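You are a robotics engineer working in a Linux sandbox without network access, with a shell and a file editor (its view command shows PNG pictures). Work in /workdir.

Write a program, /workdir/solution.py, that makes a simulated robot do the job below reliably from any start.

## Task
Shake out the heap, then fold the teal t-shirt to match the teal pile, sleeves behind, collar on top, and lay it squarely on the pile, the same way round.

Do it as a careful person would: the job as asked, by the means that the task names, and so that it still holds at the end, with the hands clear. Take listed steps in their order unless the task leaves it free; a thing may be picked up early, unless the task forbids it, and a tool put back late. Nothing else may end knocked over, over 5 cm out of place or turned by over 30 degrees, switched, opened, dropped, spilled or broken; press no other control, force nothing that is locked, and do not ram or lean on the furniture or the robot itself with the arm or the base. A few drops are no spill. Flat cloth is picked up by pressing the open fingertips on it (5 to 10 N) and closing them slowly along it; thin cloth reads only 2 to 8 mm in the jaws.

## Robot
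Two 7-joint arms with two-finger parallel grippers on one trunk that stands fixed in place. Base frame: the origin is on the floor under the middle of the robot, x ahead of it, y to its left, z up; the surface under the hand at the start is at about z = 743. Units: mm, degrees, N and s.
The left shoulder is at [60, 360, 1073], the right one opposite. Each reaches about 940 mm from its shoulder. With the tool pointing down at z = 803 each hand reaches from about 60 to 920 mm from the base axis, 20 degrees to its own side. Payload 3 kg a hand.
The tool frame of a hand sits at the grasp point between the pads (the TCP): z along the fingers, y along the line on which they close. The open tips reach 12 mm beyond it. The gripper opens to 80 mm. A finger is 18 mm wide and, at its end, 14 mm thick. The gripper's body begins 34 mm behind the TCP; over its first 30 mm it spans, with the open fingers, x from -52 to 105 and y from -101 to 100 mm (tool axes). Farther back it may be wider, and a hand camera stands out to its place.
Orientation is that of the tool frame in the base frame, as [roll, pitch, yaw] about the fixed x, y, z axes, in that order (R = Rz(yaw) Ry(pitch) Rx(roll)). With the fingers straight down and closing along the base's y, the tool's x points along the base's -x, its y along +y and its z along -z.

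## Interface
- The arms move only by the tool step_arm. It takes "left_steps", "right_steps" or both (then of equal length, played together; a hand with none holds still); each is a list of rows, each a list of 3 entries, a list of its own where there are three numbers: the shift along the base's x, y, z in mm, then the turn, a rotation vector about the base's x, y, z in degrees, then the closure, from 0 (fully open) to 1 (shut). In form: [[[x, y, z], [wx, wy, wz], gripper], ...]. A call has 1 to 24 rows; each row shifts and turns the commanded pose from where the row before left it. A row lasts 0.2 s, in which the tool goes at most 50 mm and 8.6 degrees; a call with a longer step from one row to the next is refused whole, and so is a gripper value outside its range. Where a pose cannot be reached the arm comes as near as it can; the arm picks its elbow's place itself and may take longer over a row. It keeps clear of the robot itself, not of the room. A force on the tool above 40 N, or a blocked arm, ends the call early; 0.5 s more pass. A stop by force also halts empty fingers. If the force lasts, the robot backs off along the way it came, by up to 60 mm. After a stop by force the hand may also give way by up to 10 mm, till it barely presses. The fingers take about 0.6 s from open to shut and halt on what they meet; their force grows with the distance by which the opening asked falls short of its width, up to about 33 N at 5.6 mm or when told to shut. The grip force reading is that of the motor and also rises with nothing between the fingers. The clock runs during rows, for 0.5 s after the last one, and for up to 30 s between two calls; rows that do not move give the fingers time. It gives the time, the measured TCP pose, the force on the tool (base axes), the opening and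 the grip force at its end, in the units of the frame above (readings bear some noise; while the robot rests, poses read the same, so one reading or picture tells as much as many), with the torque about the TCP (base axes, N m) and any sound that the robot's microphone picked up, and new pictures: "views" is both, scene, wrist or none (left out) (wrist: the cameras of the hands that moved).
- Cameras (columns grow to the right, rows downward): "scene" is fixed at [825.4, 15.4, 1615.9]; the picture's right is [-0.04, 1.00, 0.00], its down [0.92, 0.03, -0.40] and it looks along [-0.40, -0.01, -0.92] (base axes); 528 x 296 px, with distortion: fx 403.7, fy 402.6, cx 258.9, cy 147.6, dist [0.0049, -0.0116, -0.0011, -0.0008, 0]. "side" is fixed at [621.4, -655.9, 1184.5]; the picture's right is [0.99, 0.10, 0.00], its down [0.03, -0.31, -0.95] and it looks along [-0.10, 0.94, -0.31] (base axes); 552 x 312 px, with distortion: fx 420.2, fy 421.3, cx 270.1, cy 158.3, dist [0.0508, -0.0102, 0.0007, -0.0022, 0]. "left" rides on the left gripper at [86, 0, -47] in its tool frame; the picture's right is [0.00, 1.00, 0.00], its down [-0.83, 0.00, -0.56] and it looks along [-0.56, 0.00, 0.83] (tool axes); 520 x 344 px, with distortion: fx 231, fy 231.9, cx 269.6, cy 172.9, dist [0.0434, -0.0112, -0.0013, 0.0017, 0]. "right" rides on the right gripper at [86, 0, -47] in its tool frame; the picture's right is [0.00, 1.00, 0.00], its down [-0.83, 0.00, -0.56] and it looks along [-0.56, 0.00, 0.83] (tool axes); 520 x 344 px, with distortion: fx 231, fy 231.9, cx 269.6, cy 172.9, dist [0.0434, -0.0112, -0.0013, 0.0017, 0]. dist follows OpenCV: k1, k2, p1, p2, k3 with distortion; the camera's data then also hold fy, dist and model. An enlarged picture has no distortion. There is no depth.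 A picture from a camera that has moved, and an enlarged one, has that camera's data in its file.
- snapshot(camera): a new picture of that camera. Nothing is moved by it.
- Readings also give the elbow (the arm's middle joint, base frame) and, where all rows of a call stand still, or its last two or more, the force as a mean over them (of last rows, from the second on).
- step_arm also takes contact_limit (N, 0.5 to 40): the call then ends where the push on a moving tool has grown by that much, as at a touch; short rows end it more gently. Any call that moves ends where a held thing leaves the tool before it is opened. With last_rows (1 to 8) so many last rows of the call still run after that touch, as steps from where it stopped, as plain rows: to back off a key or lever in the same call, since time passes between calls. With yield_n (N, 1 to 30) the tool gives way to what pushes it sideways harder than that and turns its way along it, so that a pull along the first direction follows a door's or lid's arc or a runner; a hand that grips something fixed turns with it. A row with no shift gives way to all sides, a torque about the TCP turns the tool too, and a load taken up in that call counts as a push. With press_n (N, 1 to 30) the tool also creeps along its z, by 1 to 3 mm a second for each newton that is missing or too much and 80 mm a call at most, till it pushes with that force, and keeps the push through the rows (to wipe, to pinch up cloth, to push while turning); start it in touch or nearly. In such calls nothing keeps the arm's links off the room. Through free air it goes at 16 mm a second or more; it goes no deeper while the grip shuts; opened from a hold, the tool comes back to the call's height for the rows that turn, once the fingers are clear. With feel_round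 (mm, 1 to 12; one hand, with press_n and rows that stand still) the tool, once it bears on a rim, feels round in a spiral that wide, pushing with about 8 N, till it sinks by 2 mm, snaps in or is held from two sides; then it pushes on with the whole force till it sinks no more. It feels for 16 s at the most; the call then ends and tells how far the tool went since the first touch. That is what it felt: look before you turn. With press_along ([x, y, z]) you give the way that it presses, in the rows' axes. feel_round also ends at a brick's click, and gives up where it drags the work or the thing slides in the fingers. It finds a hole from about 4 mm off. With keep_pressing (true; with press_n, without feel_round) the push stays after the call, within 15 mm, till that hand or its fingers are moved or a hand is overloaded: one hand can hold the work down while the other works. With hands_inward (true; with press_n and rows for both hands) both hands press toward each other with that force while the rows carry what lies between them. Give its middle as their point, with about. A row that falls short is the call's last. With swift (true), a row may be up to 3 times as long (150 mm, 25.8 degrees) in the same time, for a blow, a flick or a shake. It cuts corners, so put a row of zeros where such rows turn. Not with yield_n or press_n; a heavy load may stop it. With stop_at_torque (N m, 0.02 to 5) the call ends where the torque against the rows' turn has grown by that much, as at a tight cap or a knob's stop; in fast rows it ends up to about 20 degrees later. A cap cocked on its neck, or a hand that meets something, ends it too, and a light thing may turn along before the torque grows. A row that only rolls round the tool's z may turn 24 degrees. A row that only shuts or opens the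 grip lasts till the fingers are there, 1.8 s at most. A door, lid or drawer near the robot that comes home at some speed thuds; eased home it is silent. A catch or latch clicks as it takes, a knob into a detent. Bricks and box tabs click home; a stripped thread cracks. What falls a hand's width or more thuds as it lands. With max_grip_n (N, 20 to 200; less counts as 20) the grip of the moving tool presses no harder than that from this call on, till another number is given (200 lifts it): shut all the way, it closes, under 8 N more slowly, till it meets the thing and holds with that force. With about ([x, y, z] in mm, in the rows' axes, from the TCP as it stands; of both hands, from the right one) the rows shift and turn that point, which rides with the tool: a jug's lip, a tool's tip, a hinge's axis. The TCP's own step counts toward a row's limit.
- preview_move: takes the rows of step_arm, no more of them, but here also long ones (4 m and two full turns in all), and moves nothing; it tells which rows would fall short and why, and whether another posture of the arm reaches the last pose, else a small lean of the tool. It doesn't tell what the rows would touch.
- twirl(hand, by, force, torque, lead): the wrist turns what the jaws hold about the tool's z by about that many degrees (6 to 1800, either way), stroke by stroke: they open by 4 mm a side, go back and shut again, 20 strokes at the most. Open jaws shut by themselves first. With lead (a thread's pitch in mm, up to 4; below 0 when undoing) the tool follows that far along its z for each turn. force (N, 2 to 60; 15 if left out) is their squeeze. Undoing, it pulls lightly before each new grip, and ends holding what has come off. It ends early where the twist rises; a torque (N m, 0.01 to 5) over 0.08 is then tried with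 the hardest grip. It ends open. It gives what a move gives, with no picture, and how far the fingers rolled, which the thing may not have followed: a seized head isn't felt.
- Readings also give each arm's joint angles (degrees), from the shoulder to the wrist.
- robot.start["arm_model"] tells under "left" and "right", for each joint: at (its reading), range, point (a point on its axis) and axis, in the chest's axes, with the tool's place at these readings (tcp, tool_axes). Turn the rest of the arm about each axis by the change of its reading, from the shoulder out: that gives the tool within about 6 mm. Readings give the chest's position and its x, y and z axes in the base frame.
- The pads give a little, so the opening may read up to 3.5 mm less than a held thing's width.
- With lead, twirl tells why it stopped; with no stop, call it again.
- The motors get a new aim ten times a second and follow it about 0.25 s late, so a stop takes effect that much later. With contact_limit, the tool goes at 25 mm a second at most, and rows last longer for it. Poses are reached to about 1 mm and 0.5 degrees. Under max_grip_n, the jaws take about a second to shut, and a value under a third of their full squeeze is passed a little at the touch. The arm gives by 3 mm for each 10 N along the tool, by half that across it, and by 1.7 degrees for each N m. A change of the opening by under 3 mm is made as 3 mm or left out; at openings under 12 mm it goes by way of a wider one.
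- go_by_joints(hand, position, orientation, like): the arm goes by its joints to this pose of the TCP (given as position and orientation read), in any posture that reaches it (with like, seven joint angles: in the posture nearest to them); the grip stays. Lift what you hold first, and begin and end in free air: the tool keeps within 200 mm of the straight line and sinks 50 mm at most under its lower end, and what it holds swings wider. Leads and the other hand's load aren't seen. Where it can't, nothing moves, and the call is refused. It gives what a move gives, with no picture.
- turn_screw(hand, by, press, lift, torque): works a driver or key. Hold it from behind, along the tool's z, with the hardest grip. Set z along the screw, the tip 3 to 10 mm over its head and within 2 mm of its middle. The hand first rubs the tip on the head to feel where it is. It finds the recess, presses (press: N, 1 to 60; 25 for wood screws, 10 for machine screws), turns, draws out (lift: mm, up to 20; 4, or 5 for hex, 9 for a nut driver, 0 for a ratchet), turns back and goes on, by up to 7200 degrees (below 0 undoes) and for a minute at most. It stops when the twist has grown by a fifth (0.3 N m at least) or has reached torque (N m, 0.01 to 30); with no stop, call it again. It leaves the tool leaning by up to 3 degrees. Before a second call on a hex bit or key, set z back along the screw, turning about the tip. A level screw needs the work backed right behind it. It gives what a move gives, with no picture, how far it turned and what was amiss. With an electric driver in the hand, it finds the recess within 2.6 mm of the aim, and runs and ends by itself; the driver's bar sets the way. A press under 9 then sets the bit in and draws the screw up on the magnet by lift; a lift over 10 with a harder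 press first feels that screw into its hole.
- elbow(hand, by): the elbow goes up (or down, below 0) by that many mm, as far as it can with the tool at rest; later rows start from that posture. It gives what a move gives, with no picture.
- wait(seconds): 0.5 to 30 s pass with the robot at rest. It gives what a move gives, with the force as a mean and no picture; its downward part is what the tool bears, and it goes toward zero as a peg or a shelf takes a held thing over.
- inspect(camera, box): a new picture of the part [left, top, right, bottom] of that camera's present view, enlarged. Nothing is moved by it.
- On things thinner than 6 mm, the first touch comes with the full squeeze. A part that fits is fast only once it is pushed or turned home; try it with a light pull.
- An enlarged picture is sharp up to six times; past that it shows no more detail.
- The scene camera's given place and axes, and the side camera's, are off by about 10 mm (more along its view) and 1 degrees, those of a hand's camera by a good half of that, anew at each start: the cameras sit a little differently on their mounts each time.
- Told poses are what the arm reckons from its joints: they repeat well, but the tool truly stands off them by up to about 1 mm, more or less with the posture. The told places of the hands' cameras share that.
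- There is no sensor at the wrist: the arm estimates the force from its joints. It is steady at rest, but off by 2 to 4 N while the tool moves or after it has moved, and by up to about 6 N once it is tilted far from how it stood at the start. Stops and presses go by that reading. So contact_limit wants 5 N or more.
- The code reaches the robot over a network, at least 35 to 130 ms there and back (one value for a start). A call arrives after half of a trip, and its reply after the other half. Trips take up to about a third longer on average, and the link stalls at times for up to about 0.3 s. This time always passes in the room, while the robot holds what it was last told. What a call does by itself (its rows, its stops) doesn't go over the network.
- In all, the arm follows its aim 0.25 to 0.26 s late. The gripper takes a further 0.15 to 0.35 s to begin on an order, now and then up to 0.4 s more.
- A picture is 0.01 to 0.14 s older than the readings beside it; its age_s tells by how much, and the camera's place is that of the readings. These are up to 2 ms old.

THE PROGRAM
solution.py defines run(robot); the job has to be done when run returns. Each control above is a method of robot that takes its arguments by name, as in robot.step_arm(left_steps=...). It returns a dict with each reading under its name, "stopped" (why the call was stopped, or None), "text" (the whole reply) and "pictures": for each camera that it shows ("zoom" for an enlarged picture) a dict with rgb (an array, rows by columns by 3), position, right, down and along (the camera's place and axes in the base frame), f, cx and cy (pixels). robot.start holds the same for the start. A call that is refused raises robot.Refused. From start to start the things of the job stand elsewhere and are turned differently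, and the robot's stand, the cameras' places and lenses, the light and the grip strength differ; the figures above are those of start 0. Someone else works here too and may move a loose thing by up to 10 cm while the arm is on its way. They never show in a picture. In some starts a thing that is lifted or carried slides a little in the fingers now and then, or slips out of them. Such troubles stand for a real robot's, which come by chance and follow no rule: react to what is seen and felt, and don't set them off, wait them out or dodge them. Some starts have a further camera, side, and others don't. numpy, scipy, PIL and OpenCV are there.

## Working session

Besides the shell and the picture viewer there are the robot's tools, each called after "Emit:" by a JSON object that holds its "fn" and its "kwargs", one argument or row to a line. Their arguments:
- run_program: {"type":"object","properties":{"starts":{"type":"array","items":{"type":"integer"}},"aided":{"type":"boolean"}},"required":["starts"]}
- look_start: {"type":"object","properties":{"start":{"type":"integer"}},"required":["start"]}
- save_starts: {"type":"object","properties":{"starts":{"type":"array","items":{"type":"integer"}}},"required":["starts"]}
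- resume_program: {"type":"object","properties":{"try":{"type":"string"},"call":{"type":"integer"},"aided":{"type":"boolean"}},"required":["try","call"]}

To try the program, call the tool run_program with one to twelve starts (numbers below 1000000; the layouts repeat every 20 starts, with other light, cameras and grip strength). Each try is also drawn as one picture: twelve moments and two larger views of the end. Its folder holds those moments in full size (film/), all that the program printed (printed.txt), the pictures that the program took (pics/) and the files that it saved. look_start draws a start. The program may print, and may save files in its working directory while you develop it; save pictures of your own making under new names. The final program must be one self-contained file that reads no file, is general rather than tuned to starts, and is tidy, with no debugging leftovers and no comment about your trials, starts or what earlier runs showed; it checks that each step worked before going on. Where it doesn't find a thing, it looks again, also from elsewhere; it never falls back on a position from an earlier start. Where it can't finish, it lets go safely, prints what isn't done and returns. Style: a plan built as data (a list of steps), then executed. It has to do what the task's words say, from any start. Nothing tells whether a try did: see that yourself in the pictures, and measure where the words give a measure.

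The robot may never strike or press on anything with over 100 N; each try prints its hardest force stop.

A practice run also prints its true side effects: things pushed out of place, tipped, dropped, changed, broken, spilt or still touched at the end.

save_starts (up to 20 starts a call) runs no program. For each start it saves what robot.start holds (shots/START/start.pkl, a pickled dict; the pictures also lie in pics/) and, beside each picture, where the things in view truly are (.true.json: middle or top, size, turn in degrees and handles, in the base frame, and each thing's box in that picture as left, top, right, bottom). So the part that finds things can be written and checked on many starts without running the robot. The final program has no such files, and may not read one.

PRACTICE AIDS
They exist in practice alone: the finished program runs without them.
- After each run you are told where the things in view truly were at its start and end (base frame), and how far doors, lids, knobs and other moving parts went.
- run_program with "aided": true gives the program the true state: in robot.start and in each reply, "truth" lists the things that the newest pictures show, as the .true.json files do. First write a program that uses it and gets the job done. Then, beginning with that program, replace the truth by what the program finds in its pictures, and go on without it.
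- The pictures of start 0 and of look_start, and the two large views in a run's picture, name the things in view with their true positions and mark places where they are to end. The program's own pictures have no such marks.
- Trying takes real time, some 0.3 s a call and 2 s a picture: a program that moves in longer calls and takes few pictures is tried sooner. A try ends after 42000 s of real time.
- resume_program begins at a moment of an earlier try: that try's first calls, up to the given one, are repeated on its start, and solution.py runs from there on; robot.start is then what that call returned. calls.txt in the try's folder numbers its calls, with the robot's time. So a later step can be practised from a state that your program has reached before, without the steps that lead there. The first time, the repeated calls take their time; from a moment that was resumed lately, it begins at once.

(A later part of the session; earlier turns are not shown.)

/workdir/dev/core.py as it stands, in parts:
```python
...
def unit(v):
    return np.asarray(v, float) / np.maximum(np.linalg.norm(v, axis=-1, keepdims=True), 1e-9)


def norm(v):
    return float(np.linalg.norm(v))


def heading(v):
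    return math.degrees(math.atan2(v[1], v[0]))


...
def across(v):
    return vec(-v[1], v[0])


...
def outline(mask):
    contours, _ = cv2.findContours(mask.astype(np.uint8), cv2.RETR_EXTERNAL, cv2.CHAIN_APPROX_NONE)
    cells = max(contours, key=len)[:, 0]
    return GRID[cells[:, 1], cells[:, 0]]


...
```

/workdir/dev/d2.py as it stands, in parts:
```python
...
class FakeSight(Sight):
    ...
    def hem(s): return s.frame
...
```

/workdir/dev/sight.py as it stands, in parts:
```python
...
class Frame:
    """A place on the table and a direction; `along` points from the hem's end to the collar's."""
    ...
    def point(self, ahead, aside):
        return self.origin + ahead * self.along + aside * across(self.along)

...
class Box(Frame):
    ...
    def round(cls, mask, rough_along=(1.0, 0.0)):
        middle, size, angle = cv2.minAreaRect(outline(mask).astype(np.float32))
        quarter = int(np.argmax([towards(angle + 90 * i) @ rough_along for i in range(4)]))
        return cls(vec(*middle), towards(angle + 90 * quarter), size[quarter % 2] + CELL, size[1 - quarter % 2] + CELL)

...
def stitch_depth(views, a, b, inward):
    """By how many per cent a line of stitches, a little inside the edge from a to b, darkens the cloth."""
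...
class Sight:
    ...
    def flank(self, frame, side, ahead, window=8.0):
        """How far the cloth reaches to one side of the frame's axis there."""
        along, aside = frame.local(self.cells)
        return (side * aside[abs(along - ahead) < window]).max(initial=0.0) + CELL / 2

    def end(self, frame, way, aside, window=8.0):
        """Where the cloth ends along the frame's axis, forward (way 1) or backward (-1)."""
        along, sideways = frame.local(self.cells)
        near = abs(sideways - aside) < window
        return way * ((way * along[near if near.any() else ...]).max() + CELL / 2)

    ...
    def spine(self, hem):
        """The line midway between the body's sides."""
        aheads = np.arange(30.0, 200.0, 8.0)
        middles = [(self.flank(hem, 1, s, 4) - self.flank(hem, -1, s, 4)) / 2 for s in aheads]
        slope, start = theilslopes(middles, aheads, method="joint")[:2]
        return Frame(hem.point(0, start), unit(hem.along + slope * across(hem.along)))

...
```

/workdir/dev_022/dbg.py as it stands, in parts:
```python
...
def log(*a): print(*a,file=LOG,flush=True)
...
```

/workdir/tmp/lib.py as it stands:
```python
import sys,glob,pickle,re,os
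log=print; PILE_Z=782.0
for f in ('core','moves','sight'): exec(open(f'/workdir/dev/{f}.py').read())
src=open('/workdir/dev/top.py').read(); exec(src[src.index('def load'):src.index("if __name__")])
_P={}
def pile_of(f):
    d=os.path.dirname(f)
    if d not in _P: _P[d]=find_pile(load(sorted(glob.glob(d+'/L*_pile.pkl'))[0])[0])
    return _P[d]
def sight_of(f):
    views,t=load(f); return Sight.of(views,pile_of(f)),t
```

```bash
cd /workdir; cat > tmp/j.py <<'E'
import sys,glob,re
for d in sorted(sum((glob.glob(f'/workdir/runs/{r}_start*') for r in sys.argv[1].split(',')),[])):
    L=open(d+'/log.txt').read().split('\n')
    vs=[i for i,l in enumerate(L) if l.startswith('VAR')]
    if not vs: continue
    i0=vs[-1]; out=[]; tr=''
    for i in range(i0,len(L)):
        if L[i].startswith('STEP'): break
        if L[i].startswith('trouble'): tr=L[i][8:]
        m=re.match(r'\[(\d+) .*?\] (\S+) n',L[i])
        if m and ('nip/wait' in m[2] or m[2].endswith('lay_on_pile') or m[2].endswith('/land') or m[2].endswith('/pinch')):
            J=eval(L[i+1].strip()[2:]); k=int(sys.argv[2]); s='%s%s'%(m[2].split('/')[1][:2],J[k][:3]+J[k][3:6]*(len(out)<2))
            if not out or out[-1][:2]!='wa' or s[:2]!='wa': out.append(s)
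    print(d[-11:].replace('start',''),tr.replace('.0','').replace(' ',''),'\n     ',' '.join(o.replace(' ','') for o in out))
E
python3 tmp/j.py 024,029 1
```

```text
024_41 0[([564,-93],-90),([425,-93],-90)][(-180,[16,-0]),(0,[-15,0])] 
      pi[4,-10,18,136,4,54] pi[14,-11,23,152,14,29] wa[45,27,-16] la[-56,13,91] la[-60,39,87] la[16,63,56] la[13,64,50]
024_44 0[([430,-73],90),([552,-73],90)][(0,[-16,0]),(180,[25,-0])] 
      pi[-1,28,26,101,16,79] wa[10,44,19,102,-3,58] la[-5,24,25] la[5,8,16] la[34,54,13] la[39,55,13]
024_49 14.3[([411,-86],88),([549,-90],88)][(-2,[-16,0]),(178,[25,-1])] 
      pi[-4,26,28,104,16,78] wa[9,43,18,105,-2,56] la[-5,23,24] la[15,6,3] la[45,61,3] la[42,66,16]
024_58 20.7[([458,-67],93),([558,-61],93)][(3,[-16,-1]),(183,[25,1])] 
      pi[-8,30,33,102,18,76] wa[30,44,-2,99,13,61] la[19,28,-2] la[29,10,-9] la[50,58,-2] la[50,58,3]
029_60 9.8[([406,-91],95),([558,-78],95)][(5,[-17,-1]),(185,[26,2])] 
      pi[-4,28,28,101,20,78] wa[11,45,18,100,-4,61] la[-6,34,26] la[-1,17,16] la[42,43,6] la[42,43,7] la[41,65,8] la[33,62,19]
029_62 10[([408,-89],91),([560,-86],91)][(1,[-15,-0]),(181,[26,1])] 
      pi[-4,33,26,95,22,88] wa[12,44,16,101,-1,60] la[-4,26,23] la[0,17,15] la[34,50,12] la[34,50,12] la[30,57,17]
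029_63 0[([570,-93],-90),([418,-93],-90)][(-180,[18,-0]),(0,[-16,-0])] 
      pi[12,-12,26,153,15,27] wa[34,26,-5,140,-85,6] la[43,-2,-5] la[40,4,-24] la[55,41,-18] la[55,41,-18] la[60,47,-9]
029_65 0.2[([412,-83],92),([564,-77],92)][(2,[-16,-1]),(182,[26,1])] 
      pi[-18,41,45,94,10,85] wa[29,44,-3,98,14,62] la[13,42,-1] la[26,6,-10] la[42,45,-4] la[42,45,-4] la[51,52,-5]
029_69 11.2[([569,-87],-90),([420,-87],-90)][(-180,[15,-0]),(0,[-17,-0])] 
      pi[15,-10,9,137,1,53] pi[23,-11,15,153,8,26] wa[49,28,-19] la[64,2,-20] la[63,8,-49] la[66,59,-36] la[66,60,-36] la[63,66,-18]
029_72 0.3[([567,-80],-88),([415,-85],-88)][(-178,[18,1]),(2,[-16,-1])] 
      pi[26,-11,12,153,8,26] wa[59,29,-28,142,-69,-5] la[84,2,-37] la[106,-19,-85] la[78,45,-48] la[78,45,-48] la[77,57,-32]
029_73 0[([414,-78],95),([565,-64],95)][(5,[-18,-2]),(185,[26,2])] 
      pi[12,28,10,98,28,81] wa[25,45,3,96,8,62] la[12,33,1] la[22,0,-3] la[43,44,2] la[43,44,3] la[52,56,3]
029_74 0.6[([560,-89],-90),([427,-83],-90)][(-180,[-3,-0]),(0,[-27,0])] 
      pi[20,-9,17,150,29,30] wa[94,48,-58,144,-54,-22] la[124,41,-79] la[155,2,-136] la[164,-74,-94] la[166,-75,-94]
029_77 0[([574,-78],-90),([422,-78],-90)][(0,[18,-0]),(0,[-16,-0])] 
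      pi[25,-9,14,151,8,27] wa[53,28,-21,141,-65,-1] la[67,0,-31] la[68,6,-52] la[62,54,-31] la[62,54,-31] la[61,62,-16]
029_78 0.1[([431,-73],90),([563,-73],90)][(0,[-20,0]),(180,[26,-0])] 
      pi[-9,30,33,101,19,77] wa[29,44,-2,98,14,62] la[9,35,5] la[16,9,-3] la[43,49,5] la[42,49,5] la[49,55,4]
029_79 1.3[([557,-86],-95),([417,-75],-95)][(-185,[6,-0]),(-5,[-26,2])] 
      pi[6,-11,34,152,9,27] wa[93,44,-55,144,-58,-15] la[119,-29,-86] la[129,-67,-90] la[164,-77,-93] la[164,-77,-93]
```

```bash
cd /workdir; cat dev/top.py | sed -n 1,40p; cat tmp/fl.py; python3 tmp/fl.py 029 2>&1 | cut -c1-220
```

```text
"""usage: top.py run starts(comma) namepattern [scale] -> v/t.png"""
import sys,glob,pickle,re
exec(open('/workdir/dev/core.py').read())
def load(f):
    vs,t=pickle.load(open(f,'rb')); out=[]
    for d in vs:
        v=View.__new__(View); v.__dict__.update(d); out.append(v)
    return out,next((q for q in t or [] if q['name']=='teal t-shirt'),None)
def top(views,z,c,half,res=1.0):
    xs=np.arange(c[0]+half[0],c[0]-half[0],-res); ys=np.arange(c[1]+half[1],c[1]-half[1],-res)
    P=np.stack(np.meshgrid(xs,ys,indexing='ij')+(np.full((len(xs),len(ys)),z),),-1)
    acc=np.zeros(P.shape[:2]+(3,)); W=np.zeros(P.shape[:2])
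    for v in views:
        px=v.project(P).astype(np.float32)
        ok=cv2.remap(v.unhidden().astype(np.float32),px[...,0],px[...,1],cv2.INTER_LINEAR)>0.99
        d=P-v.place; r=np.linalg.norm(d,axis=-1); w=ok*(-d[...,2]/r)**8/(r/400)**16
        acc+=w[...,None]*cv2.remap(v.rgb,px[...,0],px[...,1],cv2.INTER_CUBIC); W+=w
    im=(acc/np.maximum(W,1e-30)[...,None]); im=(255*(im/255)**0.75).astype(np.uint8)
    return np.ascontiguousarray(im),lambda p:(int((c[1]+half[1]-p[1])/res),int((c[0]+half[0]-p[0])/res))
def sheet(ims,cols):
    while len(ims)%cols: ims.append(np.zeros_like(ims[0]))
    return np.vstack([np.hstack(ims[i:i+cols]) for i in range(0,len(ims),cols)])
if __name__=='__main__':
    ims=[]; res=float(sys.argv[4]) if len(sys.argv)>4 else 1.6; half=eval(sys.argv[5]) if len(sys.argv)>5 else (300,320)
    for s in sys.argv[2].split(','):
        for f in sorted(glob.glob(f'/workdir/runs/{sys.argv[1]}_start{s}/L*.pkl')):
            if not re.search(sys.argv[3],f.split('/')[-1]): continue
            views,t=load(f); pile='pile' in f or 'end' in f
            c=(630,300) if pile else (560,-80)
            im,px=top(views[:1] if pile else views,785 if pile else 748,c,half,res)
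            if t and not 'pile' in f:
                for p,n in zip(t['own_corners']+[t['neck']],['H1','H2','S1','S2','N']): cv2.circle(im,px(p),2,(255,0,0),-1); cv2.putText(im,n,px(p),0,0.35,(255,255,0),1)
            cv2.putText(im,'%s %s %d,%d'%(s,f.split('/')[-1][:-4],c[0],c[1]),(3,12),0,0.42,(255,255,255),1); ims.append(im)
    cv2.imwrite('/workdir/v/t.png',sheet(ims,max(1,min(len(ims),1650//ims[0].shape[1])))[...,::-1])
import sys; exec(open('/workdir/tmp/lib.py').read())
run=sys.argv[1]; N=int(sys.argv[3]) if len(sys.argv)>3 else 3
for s in sys.argv[2].split(','):
    fs=sorted(glob.glob(f'/workdir/runs/{run}_start{s}/L*_flat.pkl'))
    vs=[l.split()[1:] for l in open(f'/workdir/runs/{run}_start{s}/log.txt') if l.startswith('FLAT')]
    for k,f in enumerate(fs[:N]):
        g,t=sight_of(f); h=g.hem()
        if not h: print(s,k,'no hem'); continue
        sp=g.spine(h); L=lambda p:'%d,%d'%sp.local(np.array(p[:2]))
        print(s,k,vs[k] if k<len(vs) else '','h%d'%heading(sp.along),'fl',len(g.flower),'end',[round(g.end(sp,1,a,w)) for a,w in((97,8),(50,16),(-50,16),(-97,8))],'hem',[round(g.end(sp,-1,a)) for a in(130,0,-130)],'side',[round(min(g.flank(sp,d,a) for a in(60,130,200))) for d in(1,-1)],'sl',[round(g.flank(sp,d,310,80)) for d in(1,-1)],'|',' '.join(L(p)+'^%d'%(p[2]-743) for p in t['own_corners'][:2]+[t['neck']]))
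Traceback (most recent call last):
  File "/workdir/tmp/fl.py", line 3, in <module>
    for s in sys.argv[2].split(','):
             ~~~~~~~~^^^
IndexError: list index out of range
```

```bash
cd /workdir; python3 tmp/fl.py 029 78,74,79,75,60,62,69,73,77,72,65,63 4 2>&1 | cut -c1-220; python3 dev/top.py 029 79,75,60,69,73 'flat' 2.0 '(260,310)'
```

```text
78 0  h-91 fl 0 end [384, 409, 401, 378] hem [-13, -14, -9] side [157, 156] sl [233, 203] | 10,-162^13 9,150^16 395,3^2
74 0  h86 fl 0 end [404, 422, 425, 399] hem [-2, 5, 5] side [160, 160] sl [195, 195] | 6,-157^2 -4,159^4 414,9^2
79 0  h-90 fl 0 end [408, 431, 418, 398] hem [-10, -13, -6] side [153, 153] sl [240, 226] | 10,-149^22 -2,147^17 419,7^2
79 1  h87 fl 0 end [400, 419, 424, 400] hem [-5, 0, -5] side [161, 161] sl [197, 194] | -3,-152^15 -3,151^5 413,8^2
75 0  h91 fl 0 end [360, 379, 375, 356] hem [-7, -18, -15] side [140, 140] sl [176, 171] | 0,-109^12 6,137^15 378,25^10
75 1  h-88 fl 0 end [383, 400, 407, 380] hem [7, -10, -17] side [146, 138] sl [180, 174] | 10,-111^1 12,142^9 393,27^21
75 2  h-84 fl 0 end [367, 390, 377, 353] hem [8, -9, -23] side [146, 145] sl [168, 175] | -8,-119^3 14,126^2 385,17^14
75 3  h-93 fl 363 end [368, 398, 394, 378] hem [-13, -5, 1] side [141, 144] sl [174, 137] | -11,125^15 16,-105^1 397,-9^3
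60 0  h87 fl 0 end [409, 414, 408, 402] hem [1, -4, 1] side [161, 161] sl [200, 222] | -2,-159^5 -4,161^7 408,15^1
60 1  h-90 fl 0 end [394, 415, 411, 390] hem [-14, -7, 0] side [158, 158] sl [206, 201] | 4,-160^-1 -8,156^2 401,4^2
62 0  h-91 fl 0 end [390, 411, 405, 370] hem [-7, -16, -9] side [157, 157] sl [225, 191] | 8,-152^14 18,141^20 397,8^2
69 0 no hem
69 1  h87 fl 0 end [406, 428, 423, 375] hem [9, 0, -7] side [153, 153] sl [189, 191] | -8,-164^16 4,153^5 421,1^2
73 0  h90 fl 428 end [391, 397, 393, 395] hem [-7, -3, 1] side [158, 158] sl [204, 216] | -4,165^-1 2,-153^3 363,0^2
73 1  h89 fl 0 end [377, 379, 369, 364] hem [-10, -12, -4] side [160, 160] sl [195, 205] | 24,-161^13 5,149^11 364,9^1
73 2  h-90 fl 0 end [398, 420, 414, 396] hem [-12, -12, -12] side [158, 158] sl [240, 246] | -10,-159^13 6,135^20 404,-6^2
77 0 no hem
77 1  h90 fl 0 end [411, 428, 426, 403] hem [-1, -4, -3] side [160, 158] sl [199, 227] | 0,-153^11 -1,159^4 419,5^2
72 0 no hem
72 1  h91 fl 0 end [402, 422, 414, 397] hem [-8, -13, -5] side [155, 155] sl [200, 223] | -6,-152^10 -3,143^13 409,-4^2
65 0  h89 fl 0 end [375, 379, 386, 383] hem [-1, 0, -1] side [154, 152] sl [167, 189] | 8,-140^25 -7,139^1 381,26^1
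65 1  h-90 fl 0 end [393, 413, 404, 387] hem [1, -10, -7] side [153, 152] sl [191, 189] | -10,-147^4 1,137^2 400,23^13
63 0  h88 fl 0 end [393, 416, 419, 404] hem [-14, -12, -9] side [157, 157] sl [235, 216] | 16,-144^21 -4,135^19 412,-2^2
```

View /workdir/v/t.png

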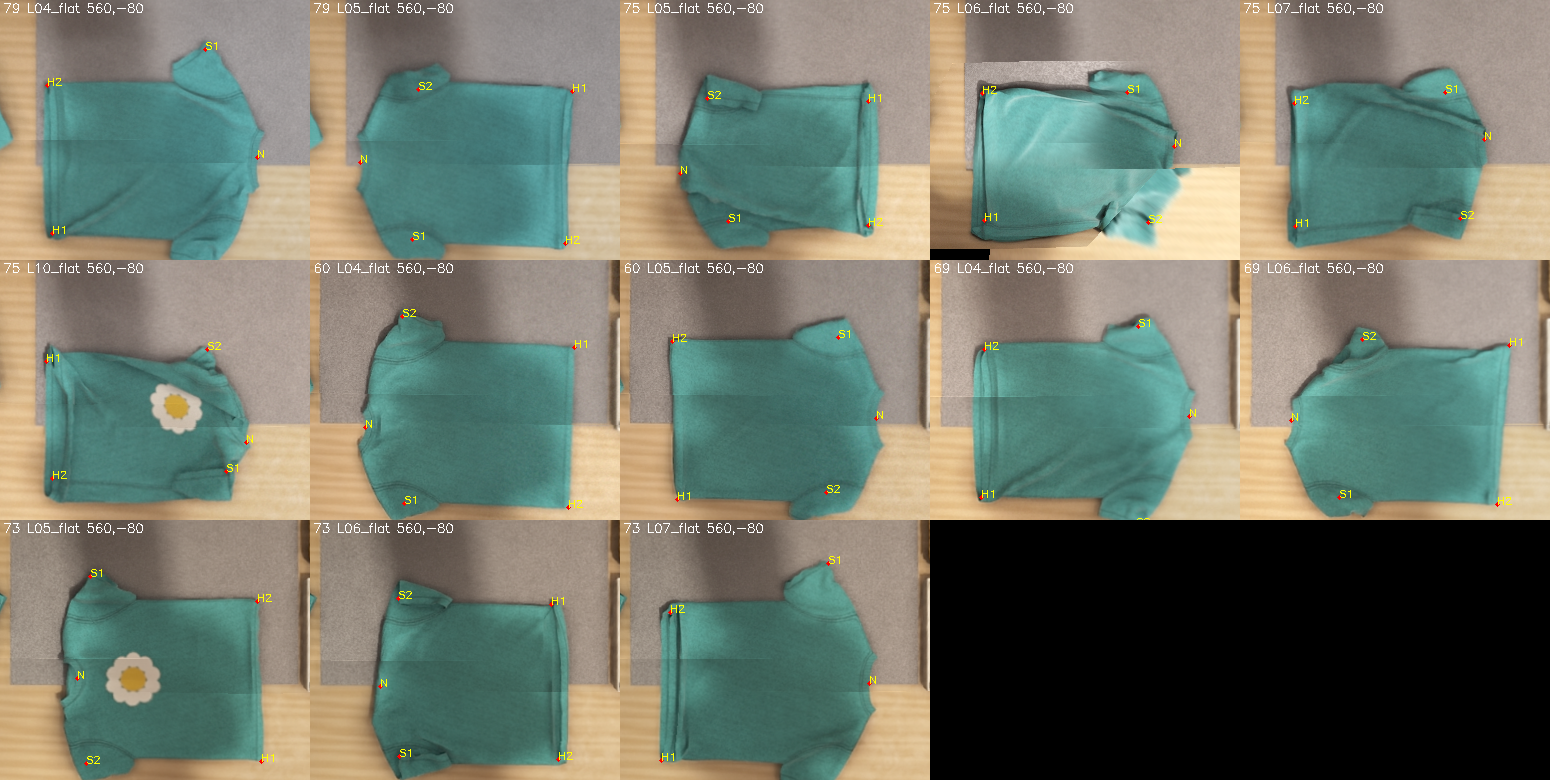

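```bash
cd /workdir; python3 dev/top.py 029 75,77,72 'op|flat' 2.4 '(290,320)'; cat > tmp/h.py <<'E'
import sys; exec(open('/workdir/tmp/lib.py').read())
for f in sys.argv[1:]:
    f=glob.glob('/workdir/runs/'+f+'*')[0]; self,t=sight_of(f); edge=outline(self.shape)
    print(f[-25:],[(tip.xy.tolist(),round(tip.filled,2)) for tip in self.tips],np.round(t['own_corners'])[:2].tolist())
    for a, b in itertools.combinations(self.tips, 2):
            width = norm(a.xy - b.xy)
            bulge = cdist(np.linspace(a.xy, b.xy, 20), edge).min(1).max()
            if 250 < width < 340 and bulge < 32:
                inward = across(unit(a.xy - b.xy))
                frame = Frame((a.xy + b.xy) / 2, inward * np.sign(inward @ (self.cells.mean(0) - a.xy)))
                square = max(abs(self.flank(frame, side, ahead) - width / 2) for side in (1, -1) for ahead in (50, 100, 150))
                stitches = [stitch_depth(self.views, frame.origin, frame.point(0, aside), frame.along) for aside in (115, -115)]
                print('   ',a.xy,b.xy,round(width),round(bulge),round(square),np.round(stitches,1))
E
python3 tmp/h.py 029_start69/L04 029_start77/L05 029_start72/L05
```

```text
/029_start69/L04_flat.pkl [([280.0, -188.0], 0.32), ([466.0, -292.0], 0.41), ([554.0, -298.0], 0.34), ([704.0, -210.0], 0.36), ([688.0, -130.0], 0.34), ([652.0, 118.0], 0.4), ([340.0, 128.0], 0.31), ([312.0, -110.0], 0.33)] [[346.0, 128.0, 763.0], [642.0, 122.0, 767.0]]
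    [ 280. -188.] [ 554. -298.] 295 24 105 [0.  5.7]
    [ 466. -292.] [ 704. -210.] 252 26 142 [4.6 2.5]
    [ 688. -130.] [652. 118.] 251 30 148 [0.  1.5]
    [652. 118.] [340. 128.] 312 22 10 [14.9 14.7]
/029_start77/L05_flat.pkl [([330.0, -280.0], 0.23), ([422.0, -272.0], 0.35), ([660.0, -284.0], 0.32), ([704.0, -44.0], 0.31), ([526.0, 96.0], 0.34), ([464.0, 160.0], 0.34), ([306.0, -2.0], 0.33), ([286.0, -106.0], 0.33)] [[691.0, -60.0, 752.0], [652.0, -280.0, 748.0]]
    [ 330. -280.] [306.  -2.] 279 21 146 [5.2 0.9]
/029_start72/L05_flat.pkl [([328.0, -38.0], 0.41), ([326.0, -270.0], 0.29), ([642.0, -274.0], 0.34), ([694.0, 32.0], 0.31), ([452.0, 112.0], 0.4), ([328.0, 48.0], 0.4)] [[606.0, -256.0, 767.0], [359.0, -269.0, 757.0]]
    [ 326. -270.] [ 642. -274.] 316 13 29 [ 2.4 12.9]
    [ 326. -270.] [328.  48.] 318 31 62 [7.1 6.4]
    [ 642. -274.] [694.  32.] 310 27 38 [11.   2.8]
    [694.  32.] [452. 112.] 255 13 99 [0.9 1.2]
```

View /workdir/v/t.png

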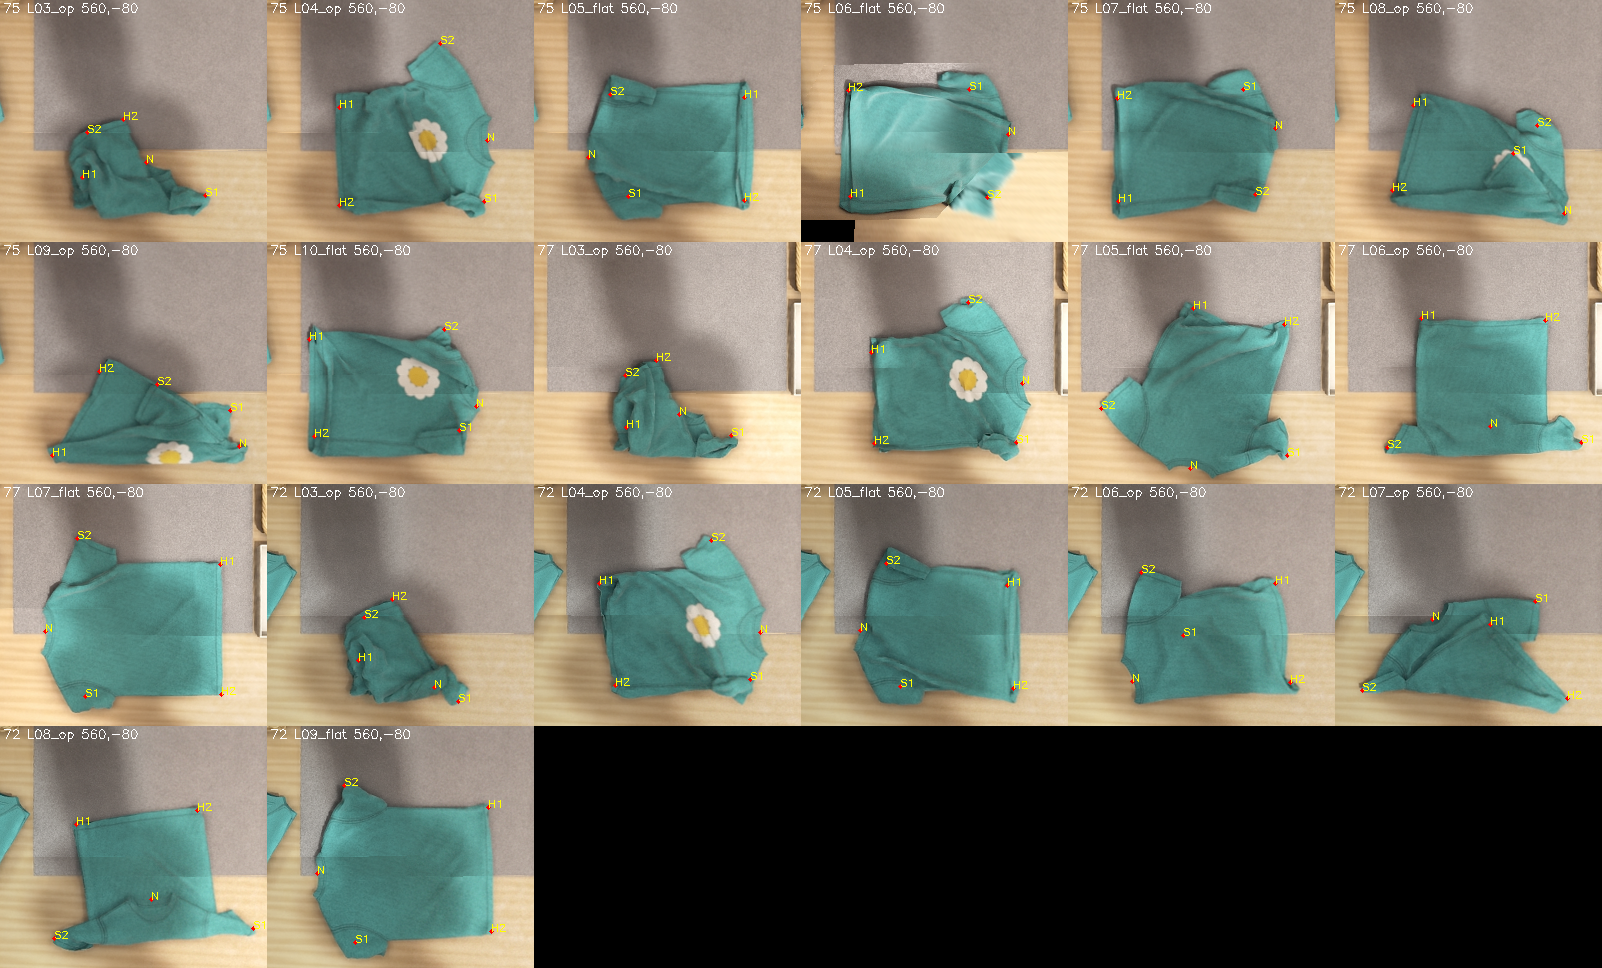

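```bash
cd /workdir; cat > tmp/h2.py <<'E'
import sys; exec(open('/workdir/tmp/lib.py').read())
def feats(self):
    edge=outline(self.shape); found=[]
    for a, b in itertools.combinations(self.tips, 2):
        width = norm(a.xy - b.xy)
        bulge = cdist(np.linspace(a.xy, b.xy, 20), edge).min(1).max()
        if 250 < width < 340 and bulge < 26:
            inward = across(unit(a.xy - b.xy))
            frame = Frame((a.xy + b.xy) / 2, inward * np.sign(inward @ (self.cells.mean(0) - a.xy)))
            square = max(abs(self.flank(frame, side, ahead) - width / 2) for side in (1, -1) for ahead in (50, 100, 150))
            st = min(stitch_depth(self.views, frame.origin, frame.point(0, aside), frame.along) for aside in (115, -115))
            found.append((st + 4 * (square < 25) + (width > 280),width,bulge,square,st,frame))
    return max(found,key=lambda e:e[0]) if found else None
for d in sorted(sum((glob.glob(f'/workdir/runs/{r}_start*') for r in sys.argv[1].split(',')),[])):
    fs=sorted(glob.glob(d+'/L*.pkl'))
    for f,n in zip(fs,fs[1:]):
        if f.endswith('_op.pkl') and n.endswith('_flat.pkl'):
            g,t=sight_of(f); F=feats(g)
            if not F: continue
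            sp=g.spine(F[-1]); wid=[round(g.flank(sp,1,a)+g.flank(sp,-1,a)) for a in (20,50,100,150,200)]
            g2,t2=sight_of(n); h=g2.hem(); res='nohem'
            if h: s2=g2.spine(h); res='side %d len %d fl %d'%(min(g2.flank(s2,1,a)+g2.flank(s2,-1,a) for a in(60,130,200)),g2.end(s2,1,0,70),len(g2.flower)>20)
            H=lambda t:norm(np.subtract(*t['own_corners'][:2]))
            print(f[14:-7].replace('start',''),'h%4d w%d b%d sq%d st%d'%((heading(F[-1].along),)+F[1:5]),wid,'H%d'%H(t),'->',res,'H%d'%H(t2))
E
python3 tmp/h2.py 023,024,029; grep -n -B12 'LOOK 6' runs/029_start75/log.txt | cut -c1-230 | grep -v '      T'
```

```text
023_20/L03 h 176 w312 b9 sq10 st14 [321, 323, 324, 315, 371] H314 -> side 320 len 379 fl 0 H316
023_21/L03 h-178 w302 b5 sq13 st15 [320, 322, 324, 316, 356] H312 -> side 320 len 411 fl 0 H320
023_23/L03 h-177 w308 b7 sq7 st12 [318, 318, 316, 309, 328] H322 -> side 319 len 390 fl 0 H315
023_24/L03 h-177 w306 b7 sq10 st14 [317, 317, 323, 321, 316] H314 -> side 312 len 380 fl 0 H320
023_26/L03 h 177 w312 b8 sq5 st14 [321, 319, 315, 309, 363] H314 -> side 318 len 414 fl 0 H313
023_28/L03 h 179 w298 b6 sq10 st12 [314, 315, 317, 316, 318] H310 -> side 312 len 407 fl 0 H316
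023_29/L03 h 178 w302 b7 sq10 st8 [317, 317, 317, 315, 317] H311 -> side 316 len 409 fl 0 H309
023_34/L03 h-176 w306 b8 sq7 st15 [318, 318, 320, 309, 351] H316 -> side 320 len 414 fl 0 H320
023_34/L11 h-178 w308 b6 sq7 st14 [311, 311, 309, 307, 303] H311 -> side 310 len 421 fl 1 H315
023_35/L03 h 143 w314 b11 sq156 st3 [185, 192, 216, 209, 213] H244 -> side 314 len 403 fl 0 H287
023_36/L03 h-176 w304 b7 sq11 st16 [319, 321, 321, 315, 367] H310 -> side 324 len 428 fl 0 H320
023_38/L04 h-176 w302 b10 sq11 st12 [312, 318, 321, 319, 317] H303 -> side 320 len 409 fl 1 H315
023_38/L10 h-177 w306 b9 sq4 st10 [307, 311, 312, 313, 314] H291 -> side 312 len 428 fl 1 H305
023_39/L03 h 179 w308 b9 sq7 st13 [314, 316, 322, 320, 318] H311 -> side 318 len 389 fl 0 H318
024_40/L03 h-178 w308 b6 sq10 st17 [319, 323, 324, 316, 368] H316 -> side 322 len 417 fl 0 H321
024_40/L13 h 115 w279 b21 sq57 st11 [266, 263, 234, 212, 183] H243 -> side 295 len 408 fl 1 H256
024_41/L03 h 176 w312 b9 sq6 st12 [320, 319, 316, 308, 359] H318 -> side 320 len 423 fl 0 H313
024_43/L03 h-179 w308 b5 sq11 st11 [320, 324, 326, 320, 362] H316 -> side 322 len 425 fl 0 H317
024_44/L03 h 179 w304 b8 sq7 st13 [315, 316, 319, 316, 318] H311 -> side 311 len 418 fl 0 H312
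024_46/L03 h 175 w312 b10 sq6 st15 [318, 319, 315, 306, 367] H320 -> side 318 len 412 fl 0 H316
024_46/L12 h 108 w278 b12 sq31 st10 [285, 279, 265, 251, 235] H272 -> side 293 len 417 fl 1 H268
024_48/L03 h 179 w300 b5 sq11 st8 [308, 306, 310, 308, 310] H313 -> side 314 len 427 fl 0 H297
024_48/L12 h-106 w277 b9 sq34 st8 [276, 272, 262, 248, 231] H272 -> side 272 len 407 fl 1 H272
024_49/L03 h-179 w302 b4 sq11 st13 [316, 318, 322, 320, 320] H312 -> side 318 len 428 fl 0 H309
024_54/L03 h 178 w306 b7 sq7 st16 [312, 316, 318, 312, 362] H315 -> side 320 len 414 fl 0 H312
024_54/L06 h-114 w308 b10 sq78 st14 [276, 276, 252, 226, 199] H312 -> side 306 len 408 fl 0 H318
024_54/L13 h 108 w263 b4 sq30 st7 [302, 285, 262, 231, 197] H296 -> side 300 len 406 fl 0 H300
024_55/L08 h   3 w300 b8 sq16 st0 [305, 302, 272, 275, 290] H292 -> side 297 len 382 fl 0 H297
024_56/L03 h 175 w308 b10 sq7 st11 [316, 319, 313, 308, 359] H318 -> side 318 len 417 fl 0 H321
024_58/L04 h-176 w292 b5 sq21 st7 [308, 312, 316, 319, 315] H291 -> side 318 len 431 fl 1 H302
024_59/L03 h-177 w308 b9 sq11 st14 [316, 316, 316, 311, 310] H315 -> side 314 len 404 fl 0 H306
029_60/L03 h-179 w302 b6 sq8 st16 [312, 314, 318, 312, 366] H317 -> side 322 len 414 fl 0 H321
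029_62/L04 h-177 w294 b9 sq16 st7 [306, 314, 317, 315, 309] H288 -> side 314 len 410 fl 0 H293
029_63/L07 h-111 w298 b3 sq20 st9 [301, 295, 291, 286, 278] H294 -> side 314 len 419 fl 0 H281
029_65/L04 h -77 w264 b13 sq28 st4 [283, 296, 293, 287, 286] H252 -> side 306 len 390 fl 0 H281
029_69/L03 h 179 w298 b5 sq8 st12 [310, 308, 312, 306, 318] H304 -> nohem H296
029_69/L05 h-122 w306 b5 sq88 st4 [215, 269, 251, 224, 193] H307 -> side 306 len 428 fl 0 H318
029_72/L04 h -82 w260 b8 sq28 st6 [295, 302, 301, 298, 296] H250 -> nohem H247
029_72/L08 h-171 w307 b7 sq7 st13 [315, 314, 312, 309, 310] H292 -> side 310 len 422 fl 0 H296
029_73/L04 h-176 w302 b6 sq15 st12 [311, 321, 325, 323, 318] H305 -> side 316 len 396 fl 1 H319
029_74/L03 h 173 w303 b9 sq9 st10 [313, 314, 311, 302, 398] H313 -> side 319 len 424 fl 0 H317
029_75/L04 h -88 w274 b7 sq16 st7 [294, 296, 293, 296, 343] H236 -> side 282 len 384 fl 0 H247
029_75/L09 h-123 w256 b20 sq50 st7 [164, 260, 242, 217, 190] H231 -> side 285 len 403 fl 1 H233
029_77/L04 h   0 w332 b13 sq23 st2 [349, 346, 366, 365, 363] H219 -> nohem H223
029_77/L06 h-179 w294 b7 sq16 st13 [310, 314, 313, 313, 313] H296 -> side 318 len 428 fl 0 H313
029_78/L04 h-175 w305 b6 sq11 st15 [313, 316, 317, 316, 316] H312 -> side 312 len 409 fl 0 H313
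029_79/L03 h-175 w310 b10 sq8 st12 [320, 317, 317, 313, 310] H315 -> side 306 len 430 fl 0 H297
208-[85  2308s  156.8] spread/let_go n2 c0.1 swift | l [646, 106, 920.1] F[1.6, -0.1, 0.5] o32.2/0 E[320, 427, 1259] | r [345, 104, 919.6] F[-0.4, -0.6, -0.1] o32.2/0 E[130, -244, 1370] 
209-      J [[-29, 46, 55, 100, -10, 58, -155], [56, 10, 5, 133, -44, 32, 96]]
211-[86  2312s  157.9] look/views_from n10 c0.2 swift | l [644, 102, 923.0] F[1.1, -1.4, 0.2] o41.1/0 E[318, 427, 1262] | r [352, 96, 924.7] F[0.8, 0.2, -0.6] o42.2/0 E[129, -250, 1373] stopped in row 2 (left hand): the arm was bl
212-      J [[-29, 45, 55, 101, -8, 58, -153], [54, 9, 6, 134, -41, 32, 94]]
214-[87  2316s  160.8] views_from/untwist n0 c0.0 hand like | l [645, 102, 922.5] F[1.4, -0.1, 0.3] o41.1/0 E[282, 297, 1304] | r [349, 97, 923.1] F[0.2, 0.3, -1.6] o42.2/0 E[129, -250, 1373] 
215-      J [[15, 30, 2, 99, 31, 63, -177], [54, 9, 6, 134, -41, 32, 94]]
217-[90  2325s  164.6] look/views_from n9 c0.2 swift | l [700, 61, 1119.8] F[-0.3, 0.3, -0.6] o79.9/0 E[285, 225, 1268] | r [697, -238, 1118.1] F[-1.3, 1.2, -2.7] o79.9/0 E[285, -310, 1304] 
218-      J [[39, 40, -27, 55, 19, 96, 18], [15, 30, -8, 67, 6, 99, 8]]
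220:LOOK 6 flat {'name': 'teal t-shirt', 'centre': [504.0, -71.0, 748.0], 'corners': [[333.0, -208.0, 746.0], [663.0, -211.0, 752.0], [650.0, 124.0, 757.0], [357.0, 151.0, 745.0]], 'top_z': 780.0, 'own_corners': [[379.0, 122.0, 74
```

```bash
cd /workdir; awk '/^LOOK 4/{f=1} /^LOOK 5/{f=0} f' runs/029_start77/log.txt | cut -c1-220 | grep -v '      J \|^LOOK'
```

```text
STEP op True 1446
trouble 0.0 [([365.0, 53.0], -180), ([351.0, -271.0], -180)] [(-90, [0.0, -12.0]), (90, [-0.0, 16.0])]
[55  1456s   92.7] spread/pinch n5 c1.7 swift | l [366, 54, 960.0] F[-0.3, 1.2, 1.0] o34.9/0 E[155, 254, 1367] | r [351, -271, 960.1] F[0.0, -1.0, -0.3] o35.4/0 E[-59, -407, 1374] 
      T [[585, 70, 745], [366, 64, 755], [369, -277, 758], [705, -162, 744], [510, -292, 745]] open 0.74 top 785.0
[56  1483s   95.3] pinch/nip n6 c0.0  | l [364, 52, 762.5] F[1.6, 2.2, -2.0] o34.9/0 E[182, 200, 1330] | r [351, -271, 761.9] F[-0.2, -0.5, -0.2] o35.4/0 E[215, -331, 1359] 
      T [[585, 70, 745], [367, 63, 755], [367, -276, 757], [705, -162, 744], [510, -292, 745]] open 0.73 top 785.0
[57  1518s   96.8] pinch/nip n5 c0.0 press_n | l [364, 53, 755.1] F[-0.2, 0.3, 8.3] o34.8/0 E[185, 195, 1326] | r [351, -273, 755.7] F[0.2, -0.7, 9.7] o35.0/0 E[223, -330, 1354] 
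      T [[585, 70, 745], [370, 64, 751], [367, -276, 756], [705, -162, 744], [511, -293, 745]] open 0.74 top 785.0
[58  1558s   98.6] pinch/nip n2 c0.0 max_grip_n | l [365, 53, 755.2] F[1.2, 1.8, 6.2] o3.8/18 E[186, 196, 1326] | r [352, -273, 755.9] F[0.4, -0.5, 5.2] o4.2/29 E[223, -330, 1355] 
      T [[584, 71, 745], [365, 59, 754], [353, -277, 756], [705, -163, 744], [499, -293, 745]] open 0.73 top 789.0
[59  1589s   99.9] nip/wait n0 c0.0 seconds | l [365, 53, 755.1] F[2.1, 2.9, 7.3] o3.7/19 E[186, 196, 1326] | r [352, -273, 755.9] F[-1.6, -1.0, 9.9] o4.4/19 E[223, -330, 1355] 
      T [[584, 71, 745], [365, 59, 754], [353, -277, 756], [705, -163, 744], [499, -293, 745]] open 0.74 top 789.0
[60  1669s  103.5] spread_any/spread n9 c0.1 swift max_grip_n | l [728, -68, 1196.7] F[1.9, 0.9, -2.0] o3.5/30 E[269, 257, 1302] | r [412, -70, 1198.3] F[-1.3, -1.8, 0.6] o3.8/30 E[-65, -267, 1360] 
      T [[768, -104, 940], [734, -68, 1197], [407, -71, 1196], [514, -32, 773], [394, -15, 1003]] open 0.17 top 1221.0
[61  1728s  107.0] spread_any/spread n9 c0.3 swift max_grip_n | l [724, -70, 1247.4] F[2.1, 0.7, 0.6] o3.5/30 E[275, 249, 1293] | r [417, -71, 1248.1] F[0.1, -1.0, 1.3] o3.8/29 E[-60, -278, 1365] 
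      T [[770, -74, 989], [730, -71, 1247], [412, -71, 1246], [511, -62, 823], [392, -37, 1051]] open 0.14 top 1270.0
[62  1745s  108.2] spread/untwist n0 c0.1 hand like | l [724, -71, 1246.7] F[1.7, 2.3, 0.4] o3.5/30 E[268, 237, 1293] | r [417, -71, 1247.9] F[-0.9, -0.7, 0.6] o3.8/30 E[-61, -278, 1365] 
      T [[769, -85, 988], [730, -71, 1246], [412, -72, 1246], [511, -63, 822], [393, -34, 1051]] open 0.15 top 1270.0
[63  1782s  110.2] spread_any/spread n3 c0.0 swift max_grip_n | l [648, 166, 1183.9] F[1.4, 3.0, 0.5] o3.5/30 E[204, 332, 1365] | r [342, 167, 1184.3] F[-0.5, -0.7, 1.2] o3.8/30 E[-27, -260, 1372] 
      T [[674, 130, 933], [654, 165, 1181], [337, 167, 1182], [446, 104, 768], [333, 189, 985]] open 0.2 top 1205.0
[64  1861s  113.7] spread_any/spread n8 c0.3 swift max_grip_n | l [643, -263, 769.1] F[1.5, 1.9, -1.4] o3.5/30 E[286, 125, 1085] | r [347, -261, 769.3] F[-0.7, 0.8, 1.3] o3.8/30 E[228, -407, 1349] 
      T [[691, -60, 751], [650, -263, 769], [342, -262, 769], [450, 160, 747], [308, -57, 744]] open 0.8 top 790.0
[65  1896s  116.0] spread/let_go n3 c0.0 max_grip_n | l [644, -261, 803.0] F[1.9, 2.2, -1.0] o32.5/0 E[286, 128, 1115] | r [346, -262, 804.5] F[-1.8, -0.2, -0.2] o31.9/0 E[186, -382, 1374] 
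      T [[691, -60, 752], [652, -280, 748], [338, -286, 753], [450, 160, 747], [307, -55, 742]] open 0.82 top 781.0
[66  1900s  117.8] spread/let_go n2 c0.1 swift | l [644, -261, 918.9] F[1.1, 2.9, -1.3] o32.5/0 E[271, 139, 1188] | r [347, -262, 920.2] F[-1.7, 0.2, 2.9] o31.9/0 E[49, -276, 1388] 
      T [[691, -60, 752], [652, -280, 748], [338, -286, 753], [450, 160, 747], [307, -55, 742]] open 0.82 top 781.0
[67  1906s  121.4] look/views_from n10 c0.0 swift | l [570, 61, 1169.2] F[0.3, 1.6, 1.6] o80.0/0 E[241, 246, 1320] | r [569, -240, 1169.5] F[-2.3, -0.2, -0.5] o79.9/0 E[220, -388, 1356] 
      T [[691, -60, 752], [652, -280, 748], [338, -286, 753], [450, 160, 747], [307, -55, 742]] open 0.82 top 781.0
[68  1908s  123.0] views_from/untwist n0 c0.0 hand like | l [570, 61, 1168.8] F[0.8, 0.9, 1.1] o80.0/0 E[250, 268, 1322] | r [569, -240, 1169.6] F[-1.7, 0.4, 0.4] o79.9/0 E[220, -388, 1356] 
      T [[691, -60, 752], [652, -280, 748], [338, -286, 753], [450, 160, 747], [307, -55, 742]] open 0.82 top 781.0
[69  1911s  125.3] views_from/untwist n0 c0.0 hand like | l [570, 61, 1168.7] F[0.1, 2.3, 0.8] o80.0/0 E[250, 268, 1322] | r [569, -240, 1169.1] F[-0.3, 1.3, 1.1] o79.9/0 E[205, -332, 1364] 
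      T [[691, -60, 752], [652, -280, 748], [338, -286, 753], [450, 160, 747], [307, -55, 742]] open 0.82 top 781.0
[72  1917s  127.3] look/views_from n2 c0.0 swift | l [700, 61, 1119.4] F[1.9, 1.3, -1.0] o80.0/0 E[295, 251, 1272] | r [699, -240, 1119.7] F[-2.1, 0.3, 0.0] o79.9/0 E[288, -320, 1303] 
      T [[691, -60, 752], [652, -280, 748], [338, -286, 753], [450, 160, 747], [307, -55, 742]] open 0.82 top 781.0
```

```bash
cd /workdir; sed -n 178,213p runs/029_start75/log.txt | cut -c1-330 | grep -v '      T' | sed 's/ F\[[^]]*\]//g' ; cat > tmp/el.py <<'E'
import sys,glob,re
for d in sorted(sum((glob.glob(f'/workdir/runs/{r}_start*') for r in sys.argv[1].split(',')),[])):
    L=open(d+'/log.txt').read().split('\n'); wall=float(re.search(r'wall=([\d.]+)',[l for l in L if l.startswith('ROOM')][0])[1])
    for i,l in enumerate(L):
        m=re.match(r'\[(\d+) .*?\] (\S+) n(\d+).*?\| l (\[.*?\]) F(\[.*?\]) o(\S+)/.*? E(\[.*?\]) \| r (\[.*?\]) F.*?E(\[.*?\]) ?(.*)',l)
        if m and (eval(m[7])[1]>wall-135 or m[10].strip() and 'contact' not in l): print(d[-11:],wall,m[1],m[2],m[4],m[7],m[8],L[i+1].strip().replace(' ',''),m[10][:75])
E
python3 tmp/el.py 029
```

```text
[75  1868s  137.2] pinch/nip n5 c0.0 press_n | l [362, -258, 755.8] o36.3/0 E[178, 92, 1219] | r [643, -259, 757.3] o35.5/0 E[325, -359, 1264] 
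      J [[67, 49, -1, 96, -35, 32, 95], [-4, 40, 13, 112, -14, 33, -162]]
[76  1890s  138.4] pinch/nip n2 c0.0 max_grip_n | l [362, -257, 755.8] o17.0/1 E[178, 92, 1219] | r [644, -257, 757.3] o17.8/2 E[325, -358, 1264] 
      J [[67, 49, -1, 96, -35, 32, 96], [-4, 40, 13, 112, -14, 33, -162]]
[77  1915s  139.5] nip/wait n0 c0.0 seconds | l [362, -257, 755.9] o4.4/36 E[177, 93, 1219] | r [644, -258, 757.2] o3.3/32 E[325, -359, 1264] 
      J [[67, 49, -1, 96, -35, 31, 96], [-4, 40, 13, 112, -14, 33, -162]]
[78  1979s  142.1] spread_any/spread n6 c0.3 swift max_grip_n | l [564, -16, 1034.1] o4.4/36 E[224, 301, 1349] | r [515, -290, 1032.7] o3.0/36 E[73, -353, 1399] 
      J [[3, 20, 38, 103, -14, 62, -54], [5, -12, 4, 138, 2, 54, -73]]
[79  2027s  144.0] spread_any/spread n5 c0.0 swift max_grip_n | l [706, -69, 1198.7] o4.4/36 E[306, 297, 1279] | r [434, -69, 1200.3] o3.0/36 E[2, -333, 1393] 
      J [[0, 41, 52, 61, -19, 69, -138], [5, -23, 23, 124, 25, 72, 20]]
[80  2064s  145.6] spread/stretch n3 c0.0 contact_limit | l [728, -71, 1198.6] o4.4/36 E[320, 271, 1249] | r [412, -70, 1199.7] o3.0/36 E[-19, -337, 1389] 
      J [[6, 47, 49, 48, -20, 74, -140], [6, -27, 23, 127, 26, 72, 20]]
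[81  2134s  148.5] spread_any/spread n9 c0.3 swift max_grip_n | l [724, -69, 1249.8] o4.4/36 E[303, 283, 1277] | r [415, -70, 1251.0] o3.0/36 E[-39, -337, 1383] 
      J [[3, 41, 51, 54, -24, 68, -138], [6, -31, 23, 124, 23, 71, 22]]
[82  2174s  149.9] spread_any/spread n4 c0.0 swift max_grip_n | l [648, -326, 1186.9] o4.1/36 E[282, 163, 1210] | r [341, -324, 1185.8] o3.0/36 E[-136, -349, 1334] 
      J [[33, 52, 32, 50, -46, 28, -109], [-1, -52, 5, 145, 4, 86, 1]]
[83  2257s  153.2] spread_any/spread n9 c0.3 swift max_grip_n | l [646, 105, 769.2] o4.1/36 E[363, 373, 1195] | r [346, 105, 769.9] o3.0/36 E[189, -161, 1297] 
      J [[-12, 56, 39, 93, -24, 55, -147], [56, 32, 4, 124, -43, 30, 98]]
[84  2305s  155.5] spread/let_go n3 c0.0 max_grip_n | l [646, 105, 803.5] o32.2/0 E[354, 377, 1215] | r [345, 105, 804.1] o32.2/0 E[180, -178, 1317] 
      J [[-14, 53, 41, 94, -23, 57, -147], [54, 27, 6, 125, -40, 33, 94]]
[85  2308s  156.8] spread/let_go n2 c0.1 swift | l [646, 106, 920.1] o32.2/0 E[320, 427, 1259] | r [345, 104, 919.6] o32.2/0 E[130, -244, 1370] 
      J [[-29, 46, 55, 100, -10, 58, -155], [56, 10, 5, 133, -44, 32, 96]]
[86  2312s  157.9] look/views_from n10 c0.2 swift | l [644, 102, 923.0] o41.1/0 E[318, 427, 1262] | r [352, 96, 924.7] o42.2/0 E[129, -250, 1373] stopped in row 2 (left hand): the arm was blocked; the commanded pose is now the measured one
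      J [[-29, 45, 55, 101, -8, 58, -153], [54, 9, 6, 134, -41, 32, 94]]
029_start63 524.0 54 pinch/nip [556, -41, 758.0] [314, 238, 1238] [339, -226, 754.4] J[[20,46,19,104,-25,34,-143],[20,17,5,157,-36,25,-7]] stopped in row 2 (right hand): the force on the tool passed its limit at 40
029_start72 522.0 90 pinch/nip [626, 50, 758.1] [334, 285, 1233] [361, -294, 755.2] J[[10,47,20,102,-25,36,-116],[22,17,-6,157,-47,26,-15]] stopped in row 5 (right hand): the force on the tool passed its limit at 40
029_start74 520.0 121 lay_on_pile/land [698, 336, 1039.4] [225, 350, 1355] [633, 170, 1041.6] J[[3,16,0,103,-8,59,-106],[166,-75,-94,88,-76,50,4]] stopped in row 1 (right hand): the force on the tool passed its limit at 42
029_start74 520.0 123 set_down/set_down [700, 348, 1192.6] [220, 358, 1358] [632, 165, 1041.0] J[[1,15,1,82,0,83,-111],[165,-74,-94,88,-76,50,4]] stopped in row 2 (right hand): the held thing left the tool; the commanded 
029_start75 524.0 85 spread/let_go [646, 106, 920.1] [320, 427, 1259] [345, 104, 919.6] J[[-29,46,55,100,-10,58,-155],[56,10,5,133,-44,32,96]] 
029_start75 524.0 86 look/views_from [644, 102, 923.0] [318, 427, 1262] [352, 96, 924.7] J[[-29,45,55,101,-8,58,-153],[54,9,6,134,-41,32,94]] stopped in row 2 (left hand): the arm was blocked; the commanded pose is no
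029_start77 570.0 38 pinch/nip [547, -42, 760.6] [272, 192, 1256] [368, -228, 753.9] J[[38,41,2,109,-6,26,-163],[-109,-24,147,161,24,5,96]] stopped in row 2 (right hand): the force on the tool passed its limit at 40
029_start78 522.0 137 lay_on_pile/land [500, 409, 814.7] [222, 391, 1355] [510, 280, 815.3] J[[-16,16,11,142,-26,33,-67],[49,55,4,77,41,37,-75]] 
029_start78 522.0 141 look_at_pile/views_from [631, 362, 1039.3] [264, 394, 1326] [599, -298, 1130.4] J[[-18,25,22,88,-7,97,5],[27,15,-25,90,7,101,2]] 
029_start79 522.0 44 spread/let_go [645, 105, 919.4] [312, 397, 1278] [345, 105, 919.7] J[[-22,40,46,100,0,58,-162],[60,10,2,133,-42,32,96]] 
029_start79 522.0 155 lay_on_pile/land [615, 346, 1037.3] [185, 321, 1372] [665, 137, 1036.3] J[[37,10,-33,112,-10,69,-56],[164,-77,-93,84,-69,53,-50]] stopped in row 2 (right hand): the held thing left the tool; the commanded 
```

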